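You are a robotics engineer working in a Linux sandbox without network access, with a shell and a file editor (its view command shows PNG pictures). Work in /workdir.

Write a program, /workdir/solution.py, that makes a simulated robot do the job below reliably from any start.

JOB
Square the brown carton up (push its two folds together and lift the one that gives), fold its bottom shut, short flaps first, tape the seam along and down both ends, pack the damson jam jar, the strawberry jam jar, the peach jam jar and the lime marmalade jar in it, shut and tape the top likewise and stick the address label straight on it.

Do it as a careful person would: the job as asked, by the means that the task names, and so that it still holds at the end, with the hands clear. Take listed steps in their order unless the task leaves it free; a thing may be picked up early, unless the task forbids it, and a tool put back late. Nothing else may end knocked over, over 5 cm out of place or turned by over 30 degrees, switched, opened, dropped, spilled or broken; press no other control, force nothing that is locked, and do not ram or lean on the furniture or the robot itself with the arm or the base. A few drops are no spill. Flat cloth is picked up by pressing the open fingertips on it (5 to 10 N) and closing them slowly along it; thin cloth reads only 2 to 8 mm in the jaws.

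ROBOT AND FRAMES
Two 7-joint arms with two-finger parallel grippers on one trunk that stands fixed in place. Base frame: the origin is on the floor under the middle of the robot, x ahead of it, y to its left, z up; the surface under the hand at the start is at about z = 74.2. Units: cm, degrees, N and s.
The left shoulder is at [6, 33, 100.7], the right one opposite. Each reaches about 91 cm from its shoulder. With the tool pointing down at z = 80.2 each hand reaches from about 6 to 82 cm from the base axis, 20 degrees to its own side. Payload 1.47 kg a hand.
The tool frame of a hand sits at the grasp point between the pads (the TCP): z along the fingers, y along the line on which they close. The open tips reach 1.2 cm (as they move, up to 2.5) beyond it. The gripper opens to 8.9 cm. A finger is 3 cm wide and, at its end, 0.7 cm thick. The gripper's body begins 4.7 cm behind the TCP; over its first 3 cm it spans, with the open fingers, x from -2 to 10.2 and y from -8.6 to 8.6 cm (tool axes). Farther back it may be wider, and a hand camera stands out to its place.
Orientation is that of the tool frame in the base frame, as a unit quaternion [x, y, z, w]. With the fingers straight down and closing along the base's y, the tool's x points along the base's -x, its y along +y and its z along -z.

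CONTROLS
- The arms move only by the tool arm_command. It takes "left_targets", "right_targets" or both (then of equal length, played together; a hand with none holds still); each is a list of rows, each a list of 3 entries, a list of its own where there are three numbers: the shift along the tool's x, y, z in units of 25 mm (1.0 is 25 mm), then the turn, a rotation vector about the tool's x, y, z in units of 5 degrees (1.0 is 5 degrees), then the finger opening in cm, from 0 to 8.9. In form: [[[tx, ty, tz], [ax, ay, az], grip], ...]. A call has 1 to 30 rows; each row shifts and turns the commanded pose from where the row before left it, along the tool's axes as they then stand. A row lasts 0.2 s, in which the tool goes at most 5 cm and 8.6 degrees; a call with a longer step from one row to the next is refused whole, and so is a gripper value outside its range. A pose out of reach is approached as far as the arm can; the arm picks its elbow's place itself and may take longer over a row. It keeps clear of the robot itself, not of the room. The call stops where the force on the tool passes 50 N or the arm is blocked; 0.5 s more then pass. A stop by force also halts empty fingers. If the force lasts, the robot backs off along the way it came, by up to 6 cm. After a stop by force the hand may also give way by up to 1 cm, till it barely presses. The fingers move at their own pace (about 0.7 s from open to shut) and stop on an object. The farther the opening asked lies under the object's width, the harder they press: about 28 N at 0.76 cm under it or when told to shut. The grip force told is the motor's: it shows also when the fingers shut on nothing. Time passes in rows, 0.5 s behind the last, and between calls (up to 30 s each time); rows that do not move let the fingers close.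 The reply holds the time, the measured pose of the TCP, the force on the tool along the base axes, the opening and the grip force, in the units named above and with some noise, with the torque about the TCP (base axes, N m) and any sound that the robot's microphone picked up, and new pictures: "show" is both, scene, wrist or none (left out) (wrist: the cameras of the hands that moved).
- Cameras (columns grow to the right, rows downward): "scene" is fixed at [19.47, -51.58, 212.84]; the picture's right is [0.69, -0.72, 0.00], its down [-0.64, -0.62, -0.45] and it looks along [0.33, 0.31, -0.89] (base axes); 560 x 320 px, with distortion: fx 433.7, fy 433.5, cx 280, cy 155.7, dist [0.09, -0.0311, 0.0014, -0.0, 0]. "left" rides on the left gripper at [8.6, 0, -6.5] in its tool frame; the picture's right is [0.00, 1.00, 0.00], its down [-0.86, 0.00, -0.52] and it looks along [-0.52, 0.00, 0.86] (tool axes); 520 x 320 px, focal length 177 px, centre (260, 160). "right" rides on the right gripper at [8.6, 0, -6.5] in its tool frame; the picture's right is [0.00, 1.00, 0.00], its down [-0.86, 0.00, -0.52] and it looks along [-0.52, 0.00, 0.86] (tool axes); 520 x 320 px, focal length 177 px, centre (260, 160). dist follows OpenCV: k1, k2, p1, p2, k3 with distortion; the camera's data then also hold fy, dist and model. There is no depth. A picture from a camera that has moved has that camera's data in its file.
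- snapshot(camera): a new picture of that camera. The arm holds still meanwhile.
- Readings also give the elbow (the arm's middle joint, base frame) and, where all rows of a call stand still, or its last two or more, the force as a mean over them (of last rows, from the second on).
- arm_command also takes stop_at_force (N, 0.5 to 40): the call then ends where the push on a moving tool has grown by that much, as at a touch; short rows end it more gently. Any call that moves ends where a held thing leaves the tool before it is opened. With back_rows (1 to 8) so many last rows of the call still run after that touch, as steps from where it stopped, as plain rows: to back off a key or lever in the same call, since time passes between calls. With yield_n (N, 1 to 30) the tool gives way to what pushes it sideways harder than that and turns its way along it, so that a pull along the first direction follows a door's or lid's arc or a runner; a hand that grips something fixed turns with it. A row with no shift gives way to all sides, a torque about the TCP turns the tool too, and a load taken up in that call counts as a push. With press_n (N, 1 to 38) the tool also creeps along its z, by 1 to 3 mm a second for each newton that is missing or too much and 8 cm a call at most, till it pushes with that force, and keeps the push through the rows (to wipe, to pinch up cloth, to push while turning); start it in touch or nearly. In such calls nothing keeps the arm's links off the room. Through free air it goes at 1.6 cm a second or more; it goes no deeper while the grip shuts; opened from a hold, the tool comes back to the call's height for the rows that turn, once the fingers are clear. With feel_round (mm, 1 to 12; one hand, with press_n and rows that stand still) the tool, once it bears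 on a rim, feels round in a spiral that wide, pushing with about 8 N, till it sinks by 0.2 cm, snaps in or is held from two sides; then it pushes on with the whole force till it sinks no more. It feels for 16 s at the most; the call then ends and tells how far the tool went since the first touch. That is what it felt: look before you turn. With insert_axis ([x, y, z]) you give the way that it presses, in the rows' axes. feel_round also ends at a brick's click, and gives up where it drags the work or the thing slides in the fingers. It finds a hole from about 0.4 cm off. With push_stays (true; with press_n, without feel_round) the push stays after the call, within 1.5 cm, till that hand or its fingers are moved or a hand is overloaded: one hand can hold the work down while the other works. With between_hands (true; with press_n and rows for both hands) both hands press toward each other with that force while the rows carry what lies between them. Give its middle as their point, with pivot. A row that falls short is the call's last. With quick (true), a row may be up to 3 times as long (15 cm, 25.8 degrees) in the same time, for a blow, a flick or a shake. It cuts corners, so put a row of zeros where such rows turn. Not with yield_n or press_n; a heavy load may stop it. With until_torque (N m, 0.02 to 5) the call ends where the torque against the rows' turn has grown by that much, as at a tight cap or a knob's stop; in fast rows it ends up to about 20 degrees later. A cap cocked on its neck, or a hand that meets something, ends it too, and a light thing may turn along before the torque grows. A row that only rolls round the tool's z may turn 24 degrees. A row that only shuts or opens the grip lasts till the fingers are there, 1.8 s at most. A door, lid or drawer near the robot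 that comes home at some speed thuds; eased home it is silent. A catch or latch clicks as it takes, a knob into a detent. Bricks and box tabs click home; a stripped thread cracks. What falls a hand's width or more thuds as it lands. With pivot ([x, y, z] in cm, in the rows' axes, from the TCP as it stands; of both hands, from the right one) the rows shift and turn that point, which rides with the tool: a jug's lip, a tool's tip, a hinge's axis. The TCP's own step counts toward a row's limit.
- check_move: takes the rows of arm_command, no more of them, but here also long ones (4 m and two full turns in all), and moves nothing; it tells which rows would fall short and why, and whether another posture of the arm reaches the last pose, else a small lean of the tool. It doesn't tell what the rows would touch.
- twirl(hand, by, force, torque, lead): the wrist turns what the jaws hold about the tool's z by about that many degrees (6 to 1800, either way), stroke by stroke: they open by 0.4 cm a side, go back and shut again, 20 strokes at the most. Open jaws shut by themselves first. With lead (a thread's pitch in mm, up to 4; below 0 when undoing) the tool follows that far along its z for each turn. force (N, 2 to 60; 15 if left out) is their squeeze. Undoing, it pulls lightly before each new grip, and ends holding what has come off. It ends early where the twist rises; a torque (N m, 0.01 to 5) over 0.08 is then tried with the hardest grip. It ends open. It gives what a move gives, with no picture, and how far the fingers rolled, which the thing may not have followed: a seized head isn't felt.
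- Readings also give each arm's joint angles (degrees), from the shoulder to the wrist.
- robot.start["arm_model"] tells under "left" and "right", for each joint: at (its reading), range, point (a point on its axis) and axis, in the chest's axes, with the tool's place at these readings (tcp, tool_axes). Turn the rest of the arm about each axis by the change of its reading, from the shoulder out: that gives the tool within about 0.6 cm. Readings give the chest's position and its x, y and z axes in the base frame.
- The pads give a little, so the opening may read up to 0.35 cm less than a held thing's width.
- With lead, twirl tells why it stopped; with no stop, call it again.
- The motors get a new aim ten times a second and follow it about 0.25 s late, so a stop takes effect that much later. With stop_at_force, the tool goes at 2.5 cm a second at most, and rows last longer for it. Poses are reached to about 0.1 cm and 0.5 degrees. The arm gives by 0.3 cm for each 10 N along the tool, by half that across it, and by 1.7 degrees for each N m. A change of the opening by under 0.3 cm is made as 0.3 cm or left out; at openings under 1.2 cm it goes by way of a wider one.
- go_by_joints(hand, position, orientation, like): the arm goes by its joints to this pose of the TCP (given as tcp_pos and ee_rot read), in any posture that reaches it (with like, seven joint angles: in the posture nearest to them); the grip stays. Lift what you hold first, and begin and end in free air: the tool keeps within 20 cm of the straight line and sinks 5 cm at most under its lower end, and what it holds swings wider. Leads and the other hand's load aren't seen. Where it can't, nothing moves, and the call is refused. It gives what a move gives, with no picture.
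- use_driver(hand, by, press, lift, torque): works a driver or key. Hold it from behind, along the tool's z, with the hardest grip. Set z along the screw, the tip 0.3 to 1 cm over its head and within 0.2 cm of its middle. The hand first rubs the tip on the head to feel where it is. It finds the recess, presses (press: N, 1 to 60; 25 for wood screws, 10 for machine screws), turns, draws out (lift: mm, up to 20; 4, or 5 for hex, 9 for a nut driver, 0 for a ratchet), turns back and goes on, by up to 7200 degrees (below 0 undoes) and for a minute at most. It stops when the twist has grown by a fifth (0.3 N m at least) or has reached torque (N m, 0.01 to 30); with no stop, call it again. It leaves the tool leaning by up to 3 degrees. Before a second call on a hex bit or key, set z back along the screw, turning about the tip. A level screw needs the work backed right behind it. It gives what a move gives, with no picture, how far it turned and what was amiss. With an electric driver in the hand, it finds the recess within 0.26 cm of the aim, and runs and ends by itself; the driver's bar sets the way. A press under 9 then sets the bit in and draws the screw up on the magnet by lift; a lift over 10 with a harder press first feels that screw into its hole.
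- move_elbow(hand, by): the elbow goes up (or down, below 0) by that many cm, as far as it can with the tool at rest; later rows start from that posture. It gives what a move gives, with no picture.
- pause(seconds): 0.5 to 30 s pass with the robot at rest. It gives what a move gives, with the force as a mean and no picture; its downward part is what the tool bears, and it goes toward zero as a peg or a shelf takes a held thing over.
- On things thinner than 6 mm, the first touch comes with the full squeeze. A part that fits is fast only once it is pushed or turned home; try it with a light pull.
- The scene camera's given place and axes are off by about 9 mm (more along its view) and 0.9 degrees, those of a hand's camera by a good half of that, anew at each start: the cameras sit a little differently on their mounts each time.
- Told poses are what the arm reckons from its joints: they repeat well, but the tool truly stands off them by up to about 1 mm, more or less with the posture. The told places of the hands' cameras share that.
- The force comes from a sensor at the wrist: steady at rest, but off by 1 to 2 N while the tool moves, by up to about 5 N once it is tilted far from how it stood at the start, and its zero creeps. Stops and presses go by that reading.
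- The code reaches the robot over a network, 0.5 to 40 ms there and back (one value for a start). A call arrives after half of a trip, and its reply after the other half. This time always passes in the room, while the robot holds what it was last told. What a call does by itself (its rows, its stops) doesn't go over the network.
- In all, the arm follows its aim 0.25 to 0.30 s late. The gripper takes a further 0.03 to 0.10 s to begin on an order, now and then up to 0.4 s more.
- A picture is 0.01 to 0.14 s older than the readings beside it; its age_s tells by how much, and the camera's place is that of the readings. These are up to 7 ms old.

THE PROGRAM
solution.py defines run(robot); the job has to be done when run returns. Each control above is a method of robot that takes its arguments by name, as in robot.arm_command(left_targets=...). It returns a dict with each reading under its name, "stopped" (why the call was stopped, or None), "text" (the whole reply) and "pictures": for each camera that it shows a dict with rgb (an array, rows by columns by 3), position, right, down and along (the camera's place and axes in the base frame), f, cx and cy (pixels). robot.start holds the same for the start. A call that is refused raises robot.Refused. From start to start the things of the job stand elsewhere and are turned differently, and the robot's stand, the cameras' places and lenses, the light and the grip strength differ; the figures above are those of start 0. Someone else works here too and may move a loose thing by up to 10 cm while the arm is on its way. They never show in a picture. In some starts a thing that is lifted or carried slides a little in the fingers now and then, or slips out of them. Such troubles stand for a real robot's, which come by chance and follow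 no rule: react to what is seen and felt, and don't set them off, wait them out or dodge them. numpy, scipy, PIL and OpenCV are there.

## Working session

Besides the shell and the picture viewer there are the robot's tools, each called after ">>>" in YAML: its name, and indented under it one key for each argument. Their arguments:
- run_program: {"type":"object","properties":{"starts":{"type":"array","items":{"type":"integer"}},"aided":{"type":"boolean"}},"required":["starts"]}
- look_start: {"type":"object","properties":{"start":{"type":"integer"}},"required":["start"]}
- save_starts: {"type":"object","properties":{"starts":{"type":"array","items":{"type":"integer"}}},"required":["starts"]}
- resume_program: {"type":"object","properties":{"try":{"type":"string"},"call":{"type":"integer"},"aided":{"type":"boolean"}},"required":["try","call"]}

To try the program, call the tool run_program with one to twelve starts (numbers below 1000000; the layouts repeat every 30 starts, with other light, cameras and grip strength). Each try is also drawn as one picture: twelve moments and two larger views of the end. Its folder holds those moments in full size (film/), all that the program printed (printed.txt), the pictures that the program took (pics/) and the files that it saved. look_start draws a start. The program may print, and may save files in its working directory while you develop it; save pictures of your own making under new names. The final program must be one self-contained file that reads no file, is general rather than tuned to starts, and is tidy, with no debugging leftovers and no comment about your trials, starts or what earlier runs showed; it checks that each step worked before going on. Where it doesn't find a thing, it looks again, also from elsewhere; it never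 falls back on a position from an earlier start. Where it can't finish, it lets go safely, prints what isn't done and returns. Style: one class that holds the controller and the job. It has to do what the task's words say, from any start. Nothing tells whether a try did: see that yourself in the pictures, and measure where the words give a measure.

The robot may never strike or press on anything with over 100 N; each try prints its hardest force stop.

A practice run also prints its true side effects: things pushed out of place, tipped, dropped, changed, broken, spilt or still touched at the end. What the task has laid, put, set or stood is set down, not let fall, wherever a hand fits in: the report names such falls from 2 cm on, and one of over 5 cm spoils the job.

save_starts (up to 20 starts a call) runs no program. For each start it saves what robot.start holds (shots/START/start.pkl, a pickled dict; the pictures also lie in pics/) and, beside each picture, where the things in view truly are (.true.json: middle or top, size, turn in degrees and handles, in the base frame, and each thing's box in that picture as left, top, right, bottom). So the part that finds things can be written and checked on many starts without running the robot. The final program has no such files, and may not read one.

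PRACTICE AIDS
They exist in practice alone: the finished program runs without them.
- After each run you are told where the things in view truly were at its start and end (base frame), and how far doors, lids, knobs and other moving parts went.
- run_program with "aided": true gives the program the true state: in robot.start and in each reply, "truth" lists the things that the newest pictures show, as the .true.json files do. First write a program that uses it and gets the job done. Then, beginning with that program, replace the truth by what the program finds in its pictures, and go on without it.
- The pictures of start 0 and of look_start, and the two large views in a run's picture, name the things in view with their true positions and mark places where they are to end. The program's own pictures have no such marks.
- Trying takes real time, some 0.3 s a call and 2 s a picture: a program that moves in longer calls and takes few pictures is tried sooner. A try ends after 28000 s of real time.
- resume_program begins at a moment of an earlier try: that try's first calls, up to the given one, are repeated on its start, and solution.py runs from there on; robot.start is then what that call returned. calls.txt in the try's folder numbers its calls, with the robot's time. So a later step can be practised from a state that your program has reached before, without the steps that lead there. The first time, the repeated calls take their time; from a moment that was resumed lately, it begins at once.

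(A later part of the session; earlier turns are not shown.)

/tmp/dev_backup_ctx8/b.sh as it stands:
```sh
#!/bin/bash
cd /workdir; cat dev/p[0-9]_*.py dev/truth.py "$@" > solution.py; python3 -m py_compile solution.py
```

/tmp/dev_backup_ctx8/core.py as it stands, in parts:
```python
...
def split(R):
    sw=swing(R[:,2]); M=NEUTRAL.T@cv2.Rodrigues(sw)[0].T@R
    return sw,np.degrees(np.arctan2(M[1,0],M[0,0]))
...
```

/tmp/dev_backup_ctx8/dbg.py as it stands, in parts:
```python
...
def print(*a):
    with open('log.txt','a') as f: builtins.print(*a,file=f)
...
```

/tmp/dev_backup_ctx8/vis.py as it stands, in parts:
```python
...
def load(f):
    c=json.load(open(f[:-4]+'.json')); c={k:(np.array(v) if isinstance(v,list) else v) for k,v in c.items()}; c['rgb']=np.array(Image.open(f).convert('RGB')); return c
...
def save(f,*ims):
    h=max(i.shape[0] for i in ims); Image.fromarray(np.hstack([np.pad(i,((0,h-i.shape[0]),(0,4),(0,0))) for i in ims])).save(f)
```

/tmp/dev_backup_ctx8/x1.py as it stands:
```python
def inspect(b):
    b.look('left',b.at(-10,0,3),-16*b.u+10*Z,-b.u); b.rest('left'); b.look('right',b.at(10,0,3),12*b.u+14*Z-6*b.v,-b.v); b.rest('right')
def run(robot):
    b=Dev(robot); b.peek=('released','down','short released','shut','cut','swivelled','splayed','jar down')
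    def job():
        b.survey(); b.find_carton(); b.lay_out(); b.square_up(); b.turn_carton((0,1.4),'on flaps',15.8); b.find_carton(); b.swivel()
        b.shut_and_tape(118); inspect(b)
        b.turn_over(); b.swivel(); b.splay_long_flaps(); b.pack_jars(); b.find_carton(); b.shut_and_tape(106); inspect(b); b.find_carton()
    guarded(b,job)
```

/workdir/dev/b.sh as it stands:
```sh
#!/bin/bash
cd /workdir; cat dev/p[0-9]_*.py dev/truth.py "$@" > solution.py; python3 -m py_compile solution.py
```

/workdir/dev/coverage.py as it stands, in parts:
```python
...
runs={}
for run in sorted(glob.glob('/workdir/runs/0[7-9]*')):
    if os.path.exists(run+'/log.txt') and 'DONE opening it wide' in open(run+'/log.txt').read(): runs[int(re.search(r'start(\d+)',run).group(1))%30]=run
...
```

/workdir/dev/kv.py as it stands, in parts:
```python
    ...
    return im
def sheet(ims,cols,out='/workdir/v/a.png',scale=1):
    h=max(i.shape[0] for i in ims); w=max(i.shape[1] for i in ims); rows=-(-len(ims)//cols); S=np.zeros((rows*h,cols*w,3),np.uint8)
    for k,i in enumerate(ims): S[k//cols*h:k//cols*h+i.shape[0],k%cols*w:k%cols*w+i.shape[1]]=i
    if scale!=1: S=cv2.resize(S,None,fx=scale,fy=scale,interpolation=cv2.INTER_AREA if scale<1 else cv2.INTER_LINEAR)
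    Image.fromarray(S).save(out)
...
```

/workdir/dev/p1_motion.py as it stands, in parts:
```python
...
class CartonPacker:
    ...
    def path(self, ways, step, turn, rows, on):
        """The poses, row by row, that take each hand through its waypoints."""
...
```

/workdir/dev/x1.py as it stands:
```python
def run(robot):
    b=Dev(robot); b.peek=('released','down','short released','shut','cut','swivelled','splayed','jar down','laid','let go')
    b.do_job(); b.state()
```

```bash
cd /workdir; cat runs/094_*/printed.txt | head; ls runs/094_start281/pics | grep png | tr '\n' ' '; echo; head -5 runs/094_start281/calls.txt | cut -c1-200; cat runs/094_start281/pics/$(ls runs/094_start281/pics | grep json | tail -1) | cut -c1-600; ls runs/094_start281
```

```text
000_left.png 000_right.png 000_scene.png 006_right.png 010_left.png 011_right.png 017_left.png 018_right.png 024_left.png 025_right.png 033_right.png 040_right.png 062_right.png 088_right.png 097_right.png 106_right.png 111_left.png 140_right.png 145_right.png 149_right.png 155_right.png 159_right.png 234_right.png 236_right.png 238_right.png 243_left.png 248_right.png 269_right.png 287_right.png 307_right.png 314_right.png 327_right.png 331_left.png 335_right.png 348_right.png 351_right.png 364_right.png 367_left.png 381_right.png 393_right.png 397_right.png 409_right.png 417_right.png 424_right.png 429_left.png 455_right.png 459_right.png 463_right.png 468_right.png 473_right.png 544_right.png 546_right.png 548_right.png 553_left.png 558_left.png 567_right.png 612_right.png 
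1 3.7 s go_by_joints
2 4.5 s arm_command
3 7.9 s go_by_joints
4 9.2 s arm_command
5 9.2 s snapshot
{"position": [62.6, -21.28, 120.28], "right": [0.001, -1.0, 0.0002], "down": [-0.9718, -0.0009, 0.2361], "along": [-0.2361, -0.0005, -0.9718], "f": 177.4, "cx": 260.0, "cy": 160.0, "age_s": 0.098}
calls.txt
film
film.png
pics
printed.txt
solution.py
```

```bash
cd /workdir; cat > dev/verify.py <<'E'
# verify.py RUNPREFIX first count : per run one row: bottom seam, its two ends, jars in carton, top seam, its two ends, label
import glob,json,sys,os,numpy as np,cv2
from PIL import Image
rows=[]
for run in sorted(glob.glob('/workdir/runs/'+sys.argv[1]+'_*'))[int(sys.argv[2]):][:int(sys.argv[3])]:
    P=[(f,json.load(open(f[:-3]+'json'))) for f in sorted(glob.glob(run+'/pics/*.png'),key=lambda f:int(os.path.basename(f).split('_')[0])) if 'scene' not in f]
    ends=[i for i in range(2,len(P)) if 'left' in P[i][0][-9:] and P[i][1]['position'][2]<101 and 'right' in P[i-1][0][-10:] and P[i-1][1]['position'][2]<101 and P[i-1][1]['along'][1]>0.2 and P[i-2][1]['position'][2]>110]
    opened=[i for i in range(ends[0],ends[-1]-3) if 'right' in P[i][0][-10:] and P[i][1]['position'][2]>116 and -35<P[i][1]['position'][1]<-8 and P[i][1]['along'][2]<-0.95 and not ('left' in P[i+1][0][-9:] and P[i+1][1]['along'][2]>-0.75)]
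    pick=[ends[0]-2,ends[0]-1,ends[0],opened[-1],ends[-1]-2,ends[-1]-1,ends[-1],len(P)-1]
    ims=[]
    for k,i in enumerate(pick):
        im=np.array(Image.open(P[i][0]).convert('RGB')); h=(62 if k in(0,3,4,7) else 105)
        ims.append(cv2.resize(im[max(0,112-h):max(0,112-h)+2*h,260-h:260+h],(200,200),interpolation=cv2.INTER_CUBIC))
    row=np.hstack(ims).copy(); cv2.putText(row,run.split('start')[1],(2,16),0,0.6,(255,255,0),2); rows.append(row); print(run[-12:],len(ends),end='; ')
Image.fromarray(np.vstack(rows)).save('/workdir/v/a.png')
E
python3 dev/verify.py 094 0 6
```

```text
Traceback (most recent call last):
  File "/workdir/dev/verify.py", line 9, in <module>
    pick=[ends[0]-2,ends[0]-1,ends[0],opened[-1],ends[-1]-2,ends[-1]-1,ends[-1],len(P)-1]
                                      ~~~~~~^^^^
IndexError: list index out of range
```

View /workdir/v/a.png

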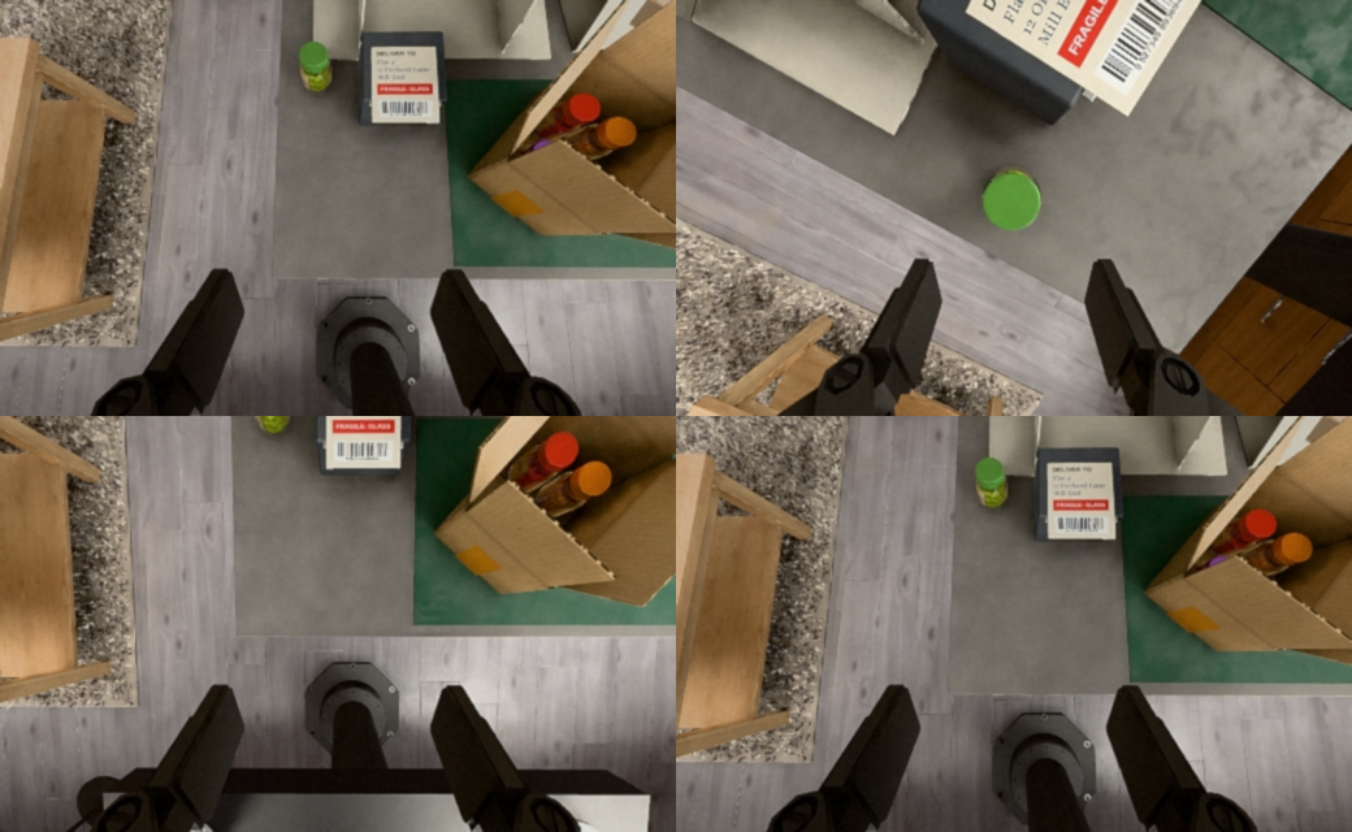

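```bash
cd /workdir; python3 - <<'E'
import glob,json
for n in '106_right 111_left 234_right 236_right 238_right 243_left 409_right 417_right 424_right 429_left 544_right 546_right 548_right 553_left'.split():
    d=json.load(open(f'/workdir/runs/094_start281/pics/{n}.json')); print(n,d['position'],d['along'])
E
```

```text
106_right [61.48, -24.92, 120.91] [-0.1762, 0.0018, -0.9843]
111_left [45.28, -4.57, 108.83] [0.4333, -0.4639, -0.7727]
234_right [66.17, -62.82, 108.7] [-0.0895, 0.0028, -0.996]
236_right [60.98, -24.44, 120.94] [-0.1737, -0.003, -0.9847]
238_right [75.64, -42.33, 102.93] [-0.4238, 0.4604, -0.78]
243_left [44.61, -7.64, 102.78] [0.4087, -0.3425, -0.846]
409_right [62.62, -24.63, 120.25] [-0.232, -0.0018, -0.9727]
417_right [63.23, -21.11, 120.25] [-0.2389, -0.0055, -0.971]
424_right [63.18, -21.39, 120.29] [-0.2329, -0.0006, -0.9725]
429_left [44.22, -1.99, 102.14] [0.4533, -0.4399, -0.7752]
544_right [66.42, -63.11, 108.96] [-0.0822, 0.0001, -0.9966]
546_right [62.69, -21.42, 120.25] [-0.2326, -0.0015, -0.9726]
548_right [75.66, -40.52, 96.53] [-0.4402, 0.4765, -0.761]
553_left [45.45, -4.19, 96.13] [0.3872, -0.3651, -0.8467]
```

```bash
cd /workdir; python3 - <<'E'
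s=open('dev/verify.py').read()
a=s.index('    ends='); b=s.index('    pick=')
s=s[:a]+"""    L=lambda i:'left' in P[i][0][-9:]
    ends=[i for i in range(2,len(P)) if L(i) and not L(i-1) and P[i-1][1]['along'][1]>0.25 and P[i-1][1]['along'][0]<-0.2 and P[i][1]['along'][0]>0.2 and P[i-2][1]['position'][2]>115]
    flaps=[i for i in range(ends[0]+1,ends[-1]) if L(i) and P[i][1]['along'][0]>0.25 and P[i][1]['along'][1]<-0.25 and not L(i-1) and not L(i-2) and P[i-1][1]['position'][2]>115 and P[i-2][1]['position'][2]>115]
    opened=[flaps[-1]-2]
"""+s[b:]
open('dev/verify.py','w').write(s)
E
python3 dev/verify.py 094 0 6
```

```text
094_start281 2; 094_start282 2; 094_start283 2; 094_start284 2; 094_start285 2; 094_start286 2; 
```

View /workdir/v/a.png

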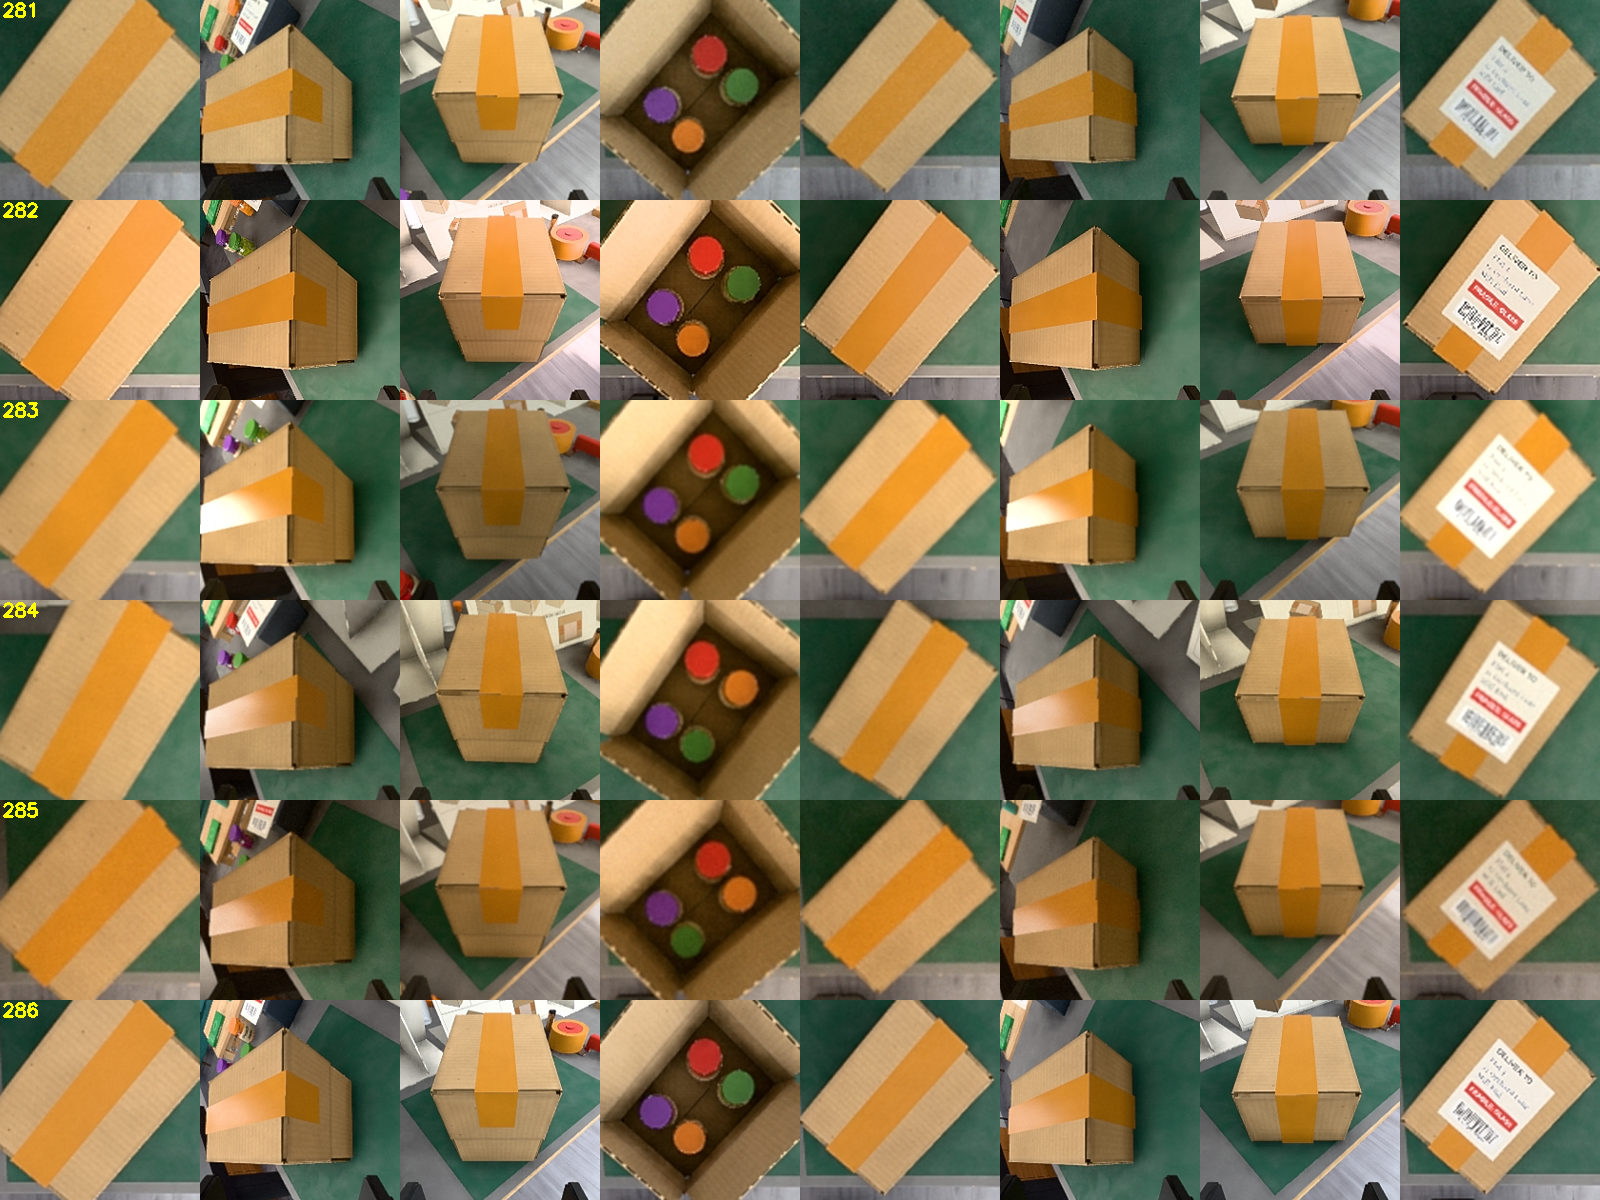

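```bash
cd /workdir; python3 dev/verify.py 094 6 6
```

```text
094_start287 2; 094_start288 2; 094_start289 2; 094_start290 2; 094_start291 2; 094_start292 2; 
```

View /workdir/v/a.png

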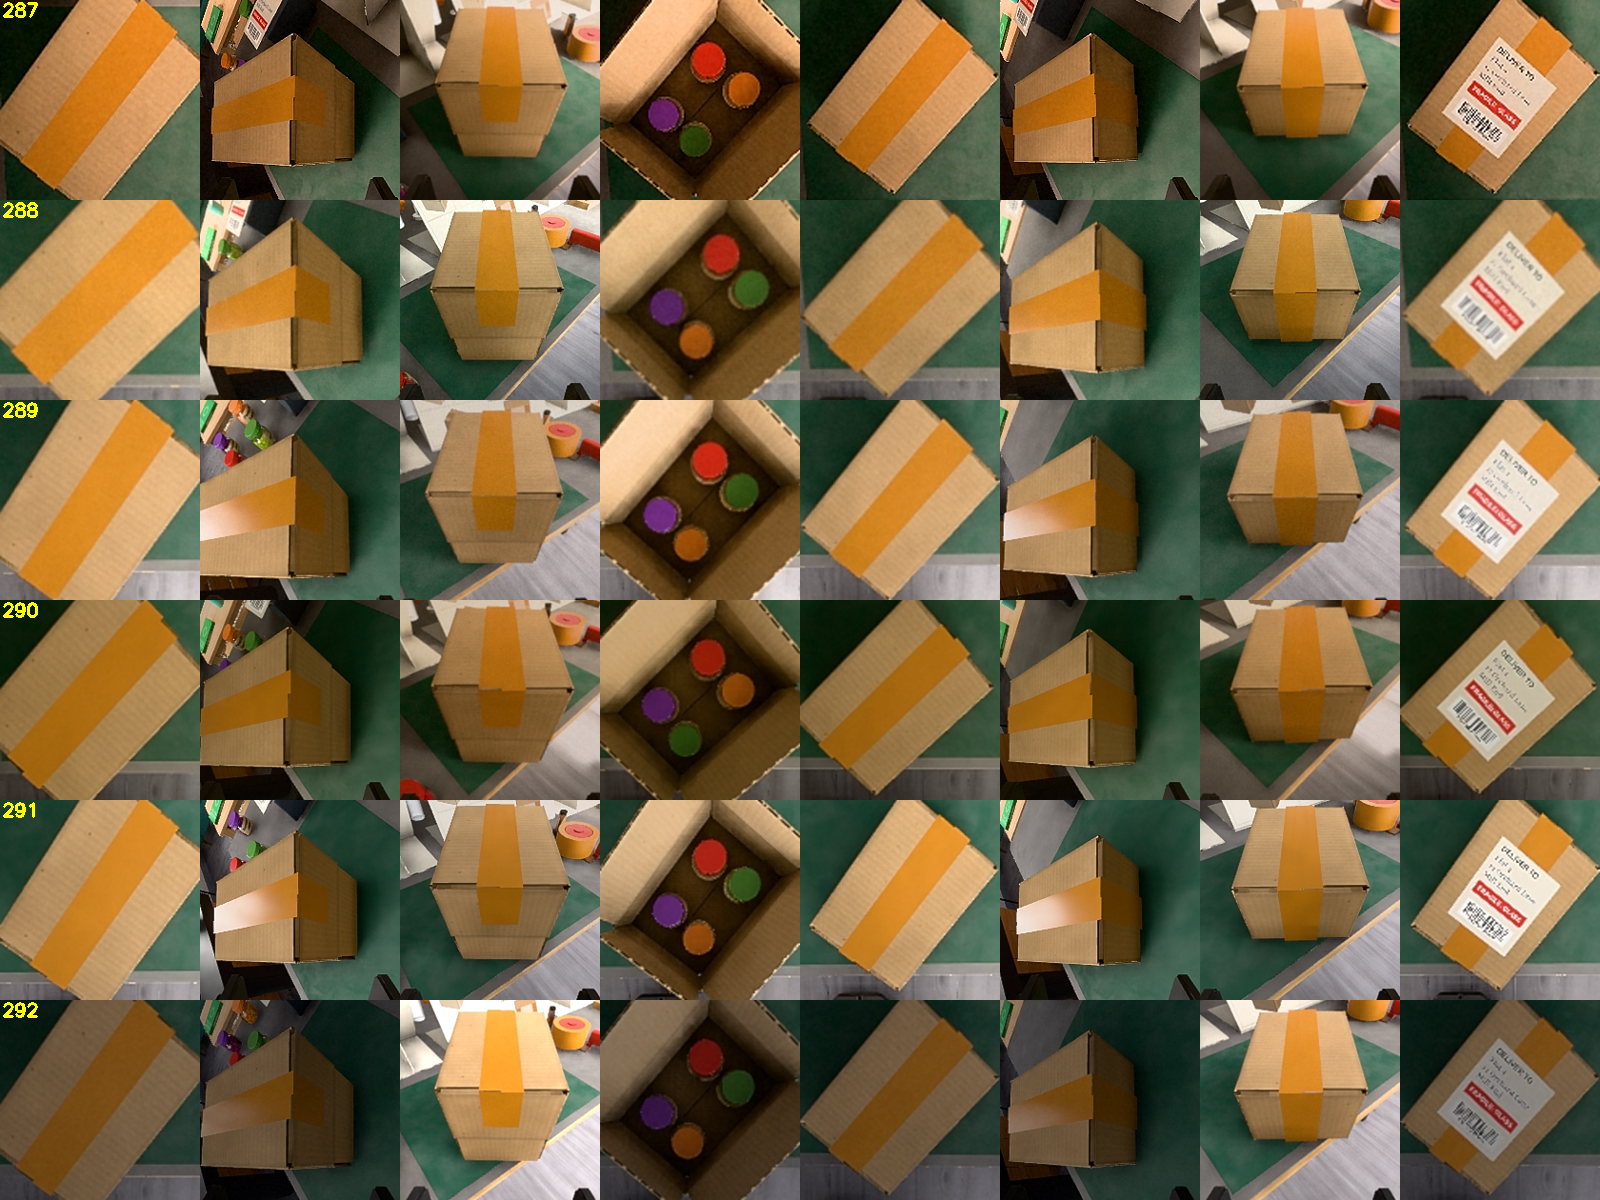

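```bash
cd /workdir; for s in 281 282 283 284 285 286 287 288 289 290 291 292; do echo -n "$s: "; ls runs/094_start$s/pics | grep png | sed 's/.png//; s/_right/r/; s/_left/L/' | tail -n +11 | tr '\n' ' '; echo; done; awk '{print $4}' runs/094_start292/calls.txt | sort | uniq -c; grep -v 'arm_command$\|snapshot$\|go_by_joints$' runs/094_start292/calls.txt | head -20
```

```text
281: 033r 040r 062r 088r 097r 106r 111L 140r 145r 149r 155r 159r 234r 236r 238r 243L 248r 269r 287r 307r 314r 327r 331L 335r 348r 351r 364r 367L 381r 393r 397r 409r 417r 424r 429L 455r 459r 463r 468r 473r 544r 546r 548r 553L 558L 567r 612r 
282: 035r 043r 050r 057r 079r 103r 112r 120r 125L 154r 158r 163r 168r 173r 245r 247r 249r 254L 259r 281r 299r 319r 326r 339r 343L 348r 361r 364r 377r 380L 394r 407r 410L 425r 438r 446r 450L 477r 481r 485r 490r 495r 564r 566r 568r 573L 578L 587r 624r 
283: 034r 041r 049r 072r 096r 105r 114r 119L 150r 155r 159r 164r 169r 244r 246r 248r 254L 258r 282r 301r 320r 328r 341r 344L 349r 362r 364r 377r 380L 395r 407r 411L 424r 437r 445r 449L 475r 479r 483r 488r 493r 569r 571r 573r 578L 584L 592r 631r 
284: 032r 040r 047r 055r 062r 085r 109r 118r 126r 130L 160r 164r 168r 174r 178r 250r 253r 255r 260L 264r 293r 311r 331r 338r 351r 354L 360r 373r 376L 390r 404r 406L 411r 425r 428r 441r 444r 457r 465r 469L 495r 499r 503r 508r 513r 592r 594r 596r 601L 606L 615r 654r 
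285: 033r 040r 047r 070r 094r 103r 112r 117L 147r 152r 156r 161r 166r 241r 243r 245r 251L 255r 279r 298r 317r 325r 338r 341L 346r 359r 361r 374r 376r 389r 391r 404r 412r 416L 442r 446r 451r 456r 460r 531r 533r 535r 541L 546L 554r 592r 
286: 033r 040r 063r 088r 097r 106r 111L 139r 144r 148r 153r 158r 230r 232r 235r 240L 244r 268r 286r 306r 313r 326r 329L 335r 348r 350r 363r 366L 377r 379L 385L 398r 411r 414L 428r 441r 449r 453L 479r 483r 487r 493r 497r 566r 568r 570r 575L 581L 589r 629r 
287: 034L 038L 043r 048r 056r 063r 086r 110r 119r 127r 132L 161r 165r 170r 175r 180r 256r 258r 260r 266L 270r 293r 312r 331r 339r 352r 355L 360r 372r 374r 387r 390r 403r 406L 421r 434r 441r 445L 472r 476r 480r 485r 490r 567r 569r 571r 576L 581L 590r 634r 
288: 033r 040r 063r 087r 096r 105r 110L 141r 146r 150r 156r 160r 233r 235r 237r 242L 247r 274r 292r 312r 319r 332r 336L 340r 353r 355r 368r 370r 382r 386L 399r 412r 419r 427r 431L 458r 462r 466r 471r 475r 555r 557r 559r 564L 569L 578r 617r 
289: 035r 037r 044r 067r 092r 100r 109r 114L 144r 149r 153r 164r 168r 183r 185r 189r 193r 199r 203r 279r 281r 283r 289L 293r 329r 347r 366r 374r 387r 390L 395L 409r 422r 425r 438r 441L 454r 467r 470L 484r 496r 504r 508L 535r 539r 543r 548r 553r 633r 635r 637r 642L 647L 655r 697r 
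290: 035r 042r 064r 089r 097r 106r 111L 142r 147r 151r 156r 161r 235r 237r 239r 245L 249r 279r 297r 316r 324r 337r 340L 345r 357r 359r 372r 375L 389r 402r 405L 418r 431r 439r 443L 470r 474r 478r 484r 488r 567r 569r 571r 576L 582L 590r 631r 
291: 032r 039r 063r 088r 097r 106r 111L 139r 143r 148r 153r 158r 230r 232r 235r 240L 244r 265r 283r 303r 310r 323r 326L 332L 347r 359r 363r 375r 379L 393r 406r 409r 421r 423L 428L 444r 456r 464r 468L 494r 498r 502r 507r 512r 581r 583r 585r 590L 595L 603r 648r 
292: 034r 041r 048r 071r 096r 105r 107r 109r 112r 119r 122L 127r 130L 135r 138L 142r 145L 155r 159L 188r 193r 197r 202r 207r 279r 281r 283r 288L 293r 317r 335r 354r 356r 359r 366r 379r 382L 387r 398r 400L 405r 418r 420r 423r 436r 439L 452r 465r 468L 482r 494r 496r 498r 500r 507r 509r 516r 520L 547r 551r 555r 560r 564r 634r 636r 638r 643L 649L 657r 695r 
    483 arm_command
     77 go_by_joints
      4 pause
     77 snapshot
53 94.0 s pause
121 269.7 s pause
326 649.8 s pause
460 937.9 s pause
```

```bash
cd /workdir; python3 - <<'E'
from PIL import Image
import numpy as np,cv2
ims=[]
for s,n in [(292,x) for x in '105_right 107_right 109_right 119_right 122_left 127_right 130_left 145_left 155_right 159_left 354_right 356_right 494_right 496_right 498_right 500_right'.split()]+[(289,x) for x in '153_right 164_right 168_right 183_right'.split()]:
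    im=np.array(Image.open(f'runs/094_start{s}/pics/{n}.png').convert('RGB')); im=cv2.resize(im,(390,240)); cv2.putText(im,f'{s} {n}',(2,16),0,0.5,(255,255,0),2); ims.append(im)
Image.fromarray(np.vstack([np.hstack(ims[i:i+4]) for i in range(0,20,4)])).save('v/a.png')
E
```

```text
(no output)
```

View /workdir/v/a.png

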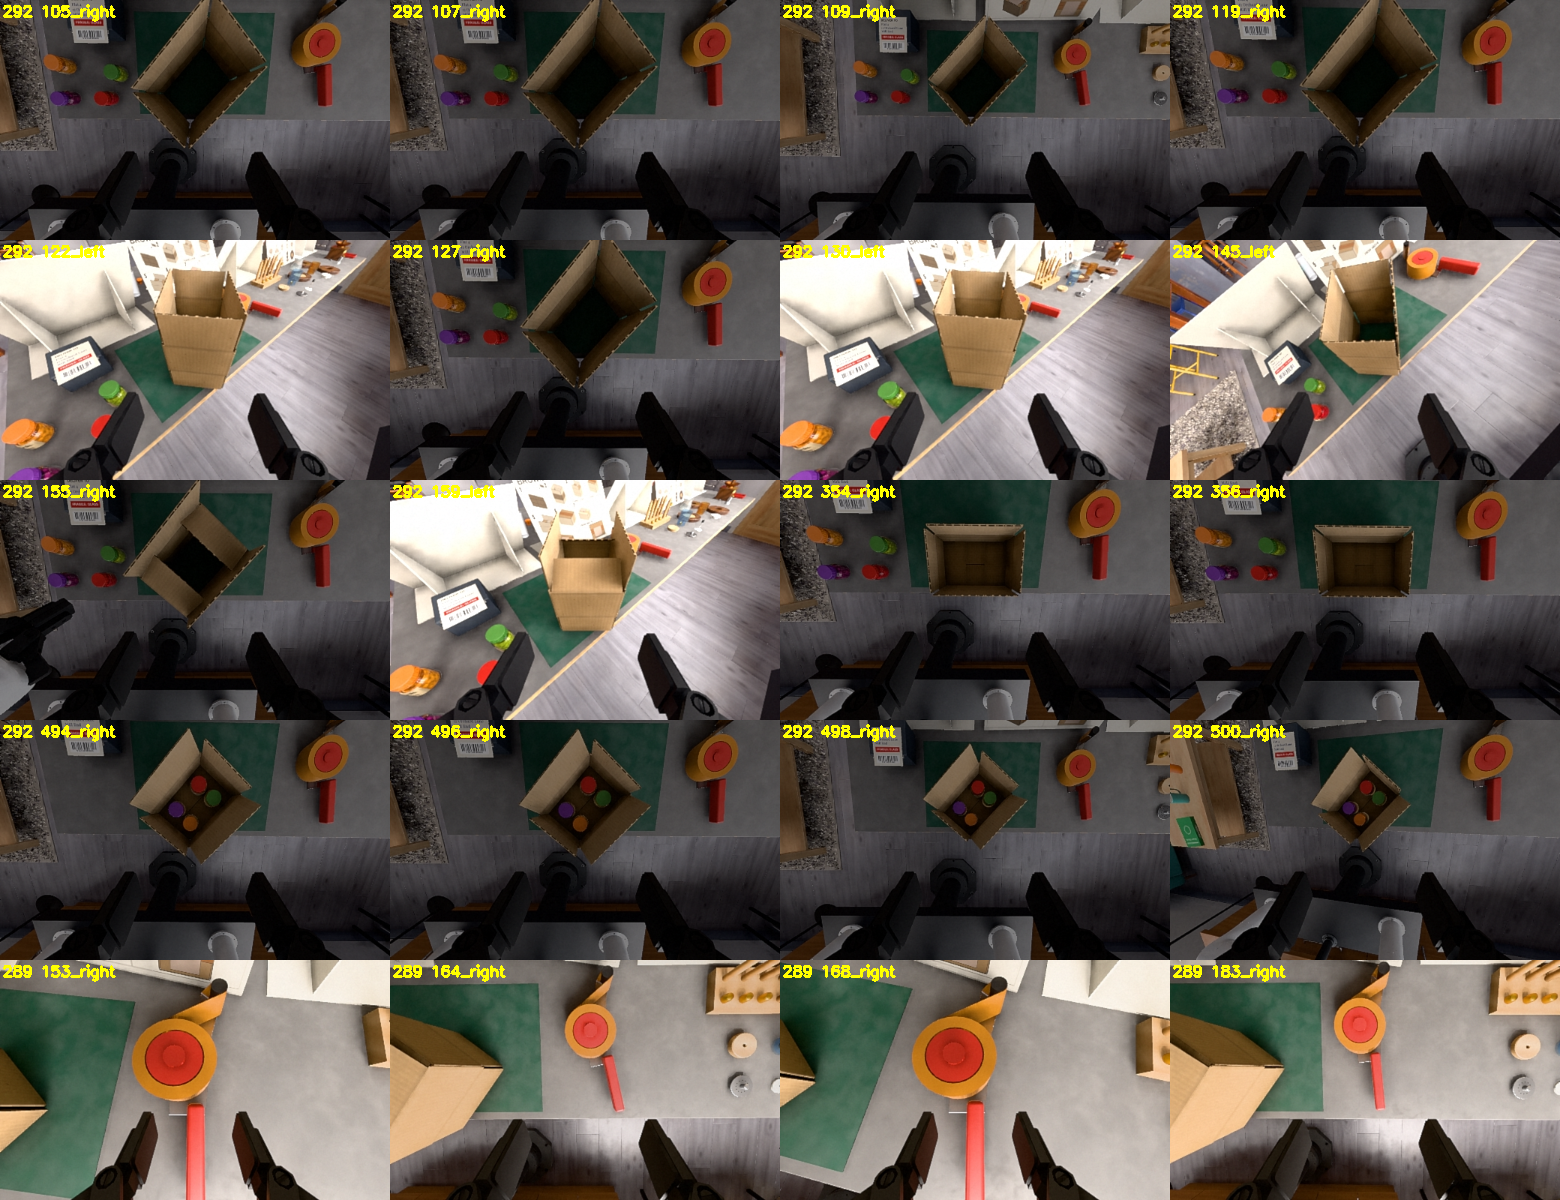

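```bash
cd /workdir; dev/b.sh dev/x1.py; cat dev/cardfit.py; cat dev/whites.py
```

```text
exec(open('/workdir/dev/cardbench.py').read().split("if __name__")[0])
from multiprocessing import Pool
cv2.setNumThreads(1)
class Quiet(Off):
    def mark(s,*a): pass
def one(c):
    f,a,stance,v=c; view,d=kload(f); o=Quiet(d); o.leans=np.array(o.leans,float)
    g,_,w=o.fit_carton([view],stance,False); T=d['truth']; e=None
    if 'left wall' in T and 'right wall' in T and stance!='flat' and w is not None:
        t=(np.array(T['left wall']['centre'])+T['right wall']['centre'])[:2]/2; e=np.linalg.norm(w[:2]-t),np.linalg.norm(v[:2]-t)
    return g,w,e
if __name__=='__main__':
    C=cases(sys.argv[1]); R=Pool().map(one,C)
    for st in ('flat','lying','on flaps','upright'):
        I=[i for i,c in enumerate(C) if c[2]==st]; E=np.array([R[i][2] for i in I if R[i][2] and R[i][0]>.88 and C[i][1]>.88]+[(0,0)])
        print(st,len(I),'old',np.percentile([C[i][1] for i in I],[2,5,10,50]),'new',np.percentile([R[i][0] for i in I],[2,5,10,50]),'err new',np.percentile(E[:,0],[50,90,100]),'old',np.percentile(E[:,1],[50,90,100]))
    for c,r in zip(C,R):
        if r[0]<0.93 or (r[2] and r[2][0]>0.6): print(c[0][14:-10],c[2],c[1],'%.2f'%r[0],r[2] and np.round(r[2],1),end=' | ')
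exec(open('dev/kv.py').read().replace("NEW_WHITE=True","NEW_WHITE=False"))
import os
W={}
for R in sorted(glob.glob('/workdir/runs/0*_start*')):
    fs=sorted(glob.glob(R+'/k0[0-3]*.pkl'))
    if len(fs)<10 or not os.path.exists(R+'/k000_left.pkl'): continue
    try:
        V=[kload(f) for f in fs]
        pre=[v for v,d in V if (d['white']==1).all()]; post=[d for v,d in V if not (d['white']==1).all()]
        if not post: continue
        o=Off(); o.mat=post[0]['mat']
        for hand in HANDS:
            t=np.vstack([v['rgb'][o.bare_table(v)] for v in pre if v['hand']==hand]); W[int(R.split('start')[1]),hand]=np.median(t.mean(1,keepdims=True)/t,axis=0)
    except Exception as e: print(R,e)
pickle.dump(W,open('/workdir/dev/whites.pkl','wb')); print(len(W))
```

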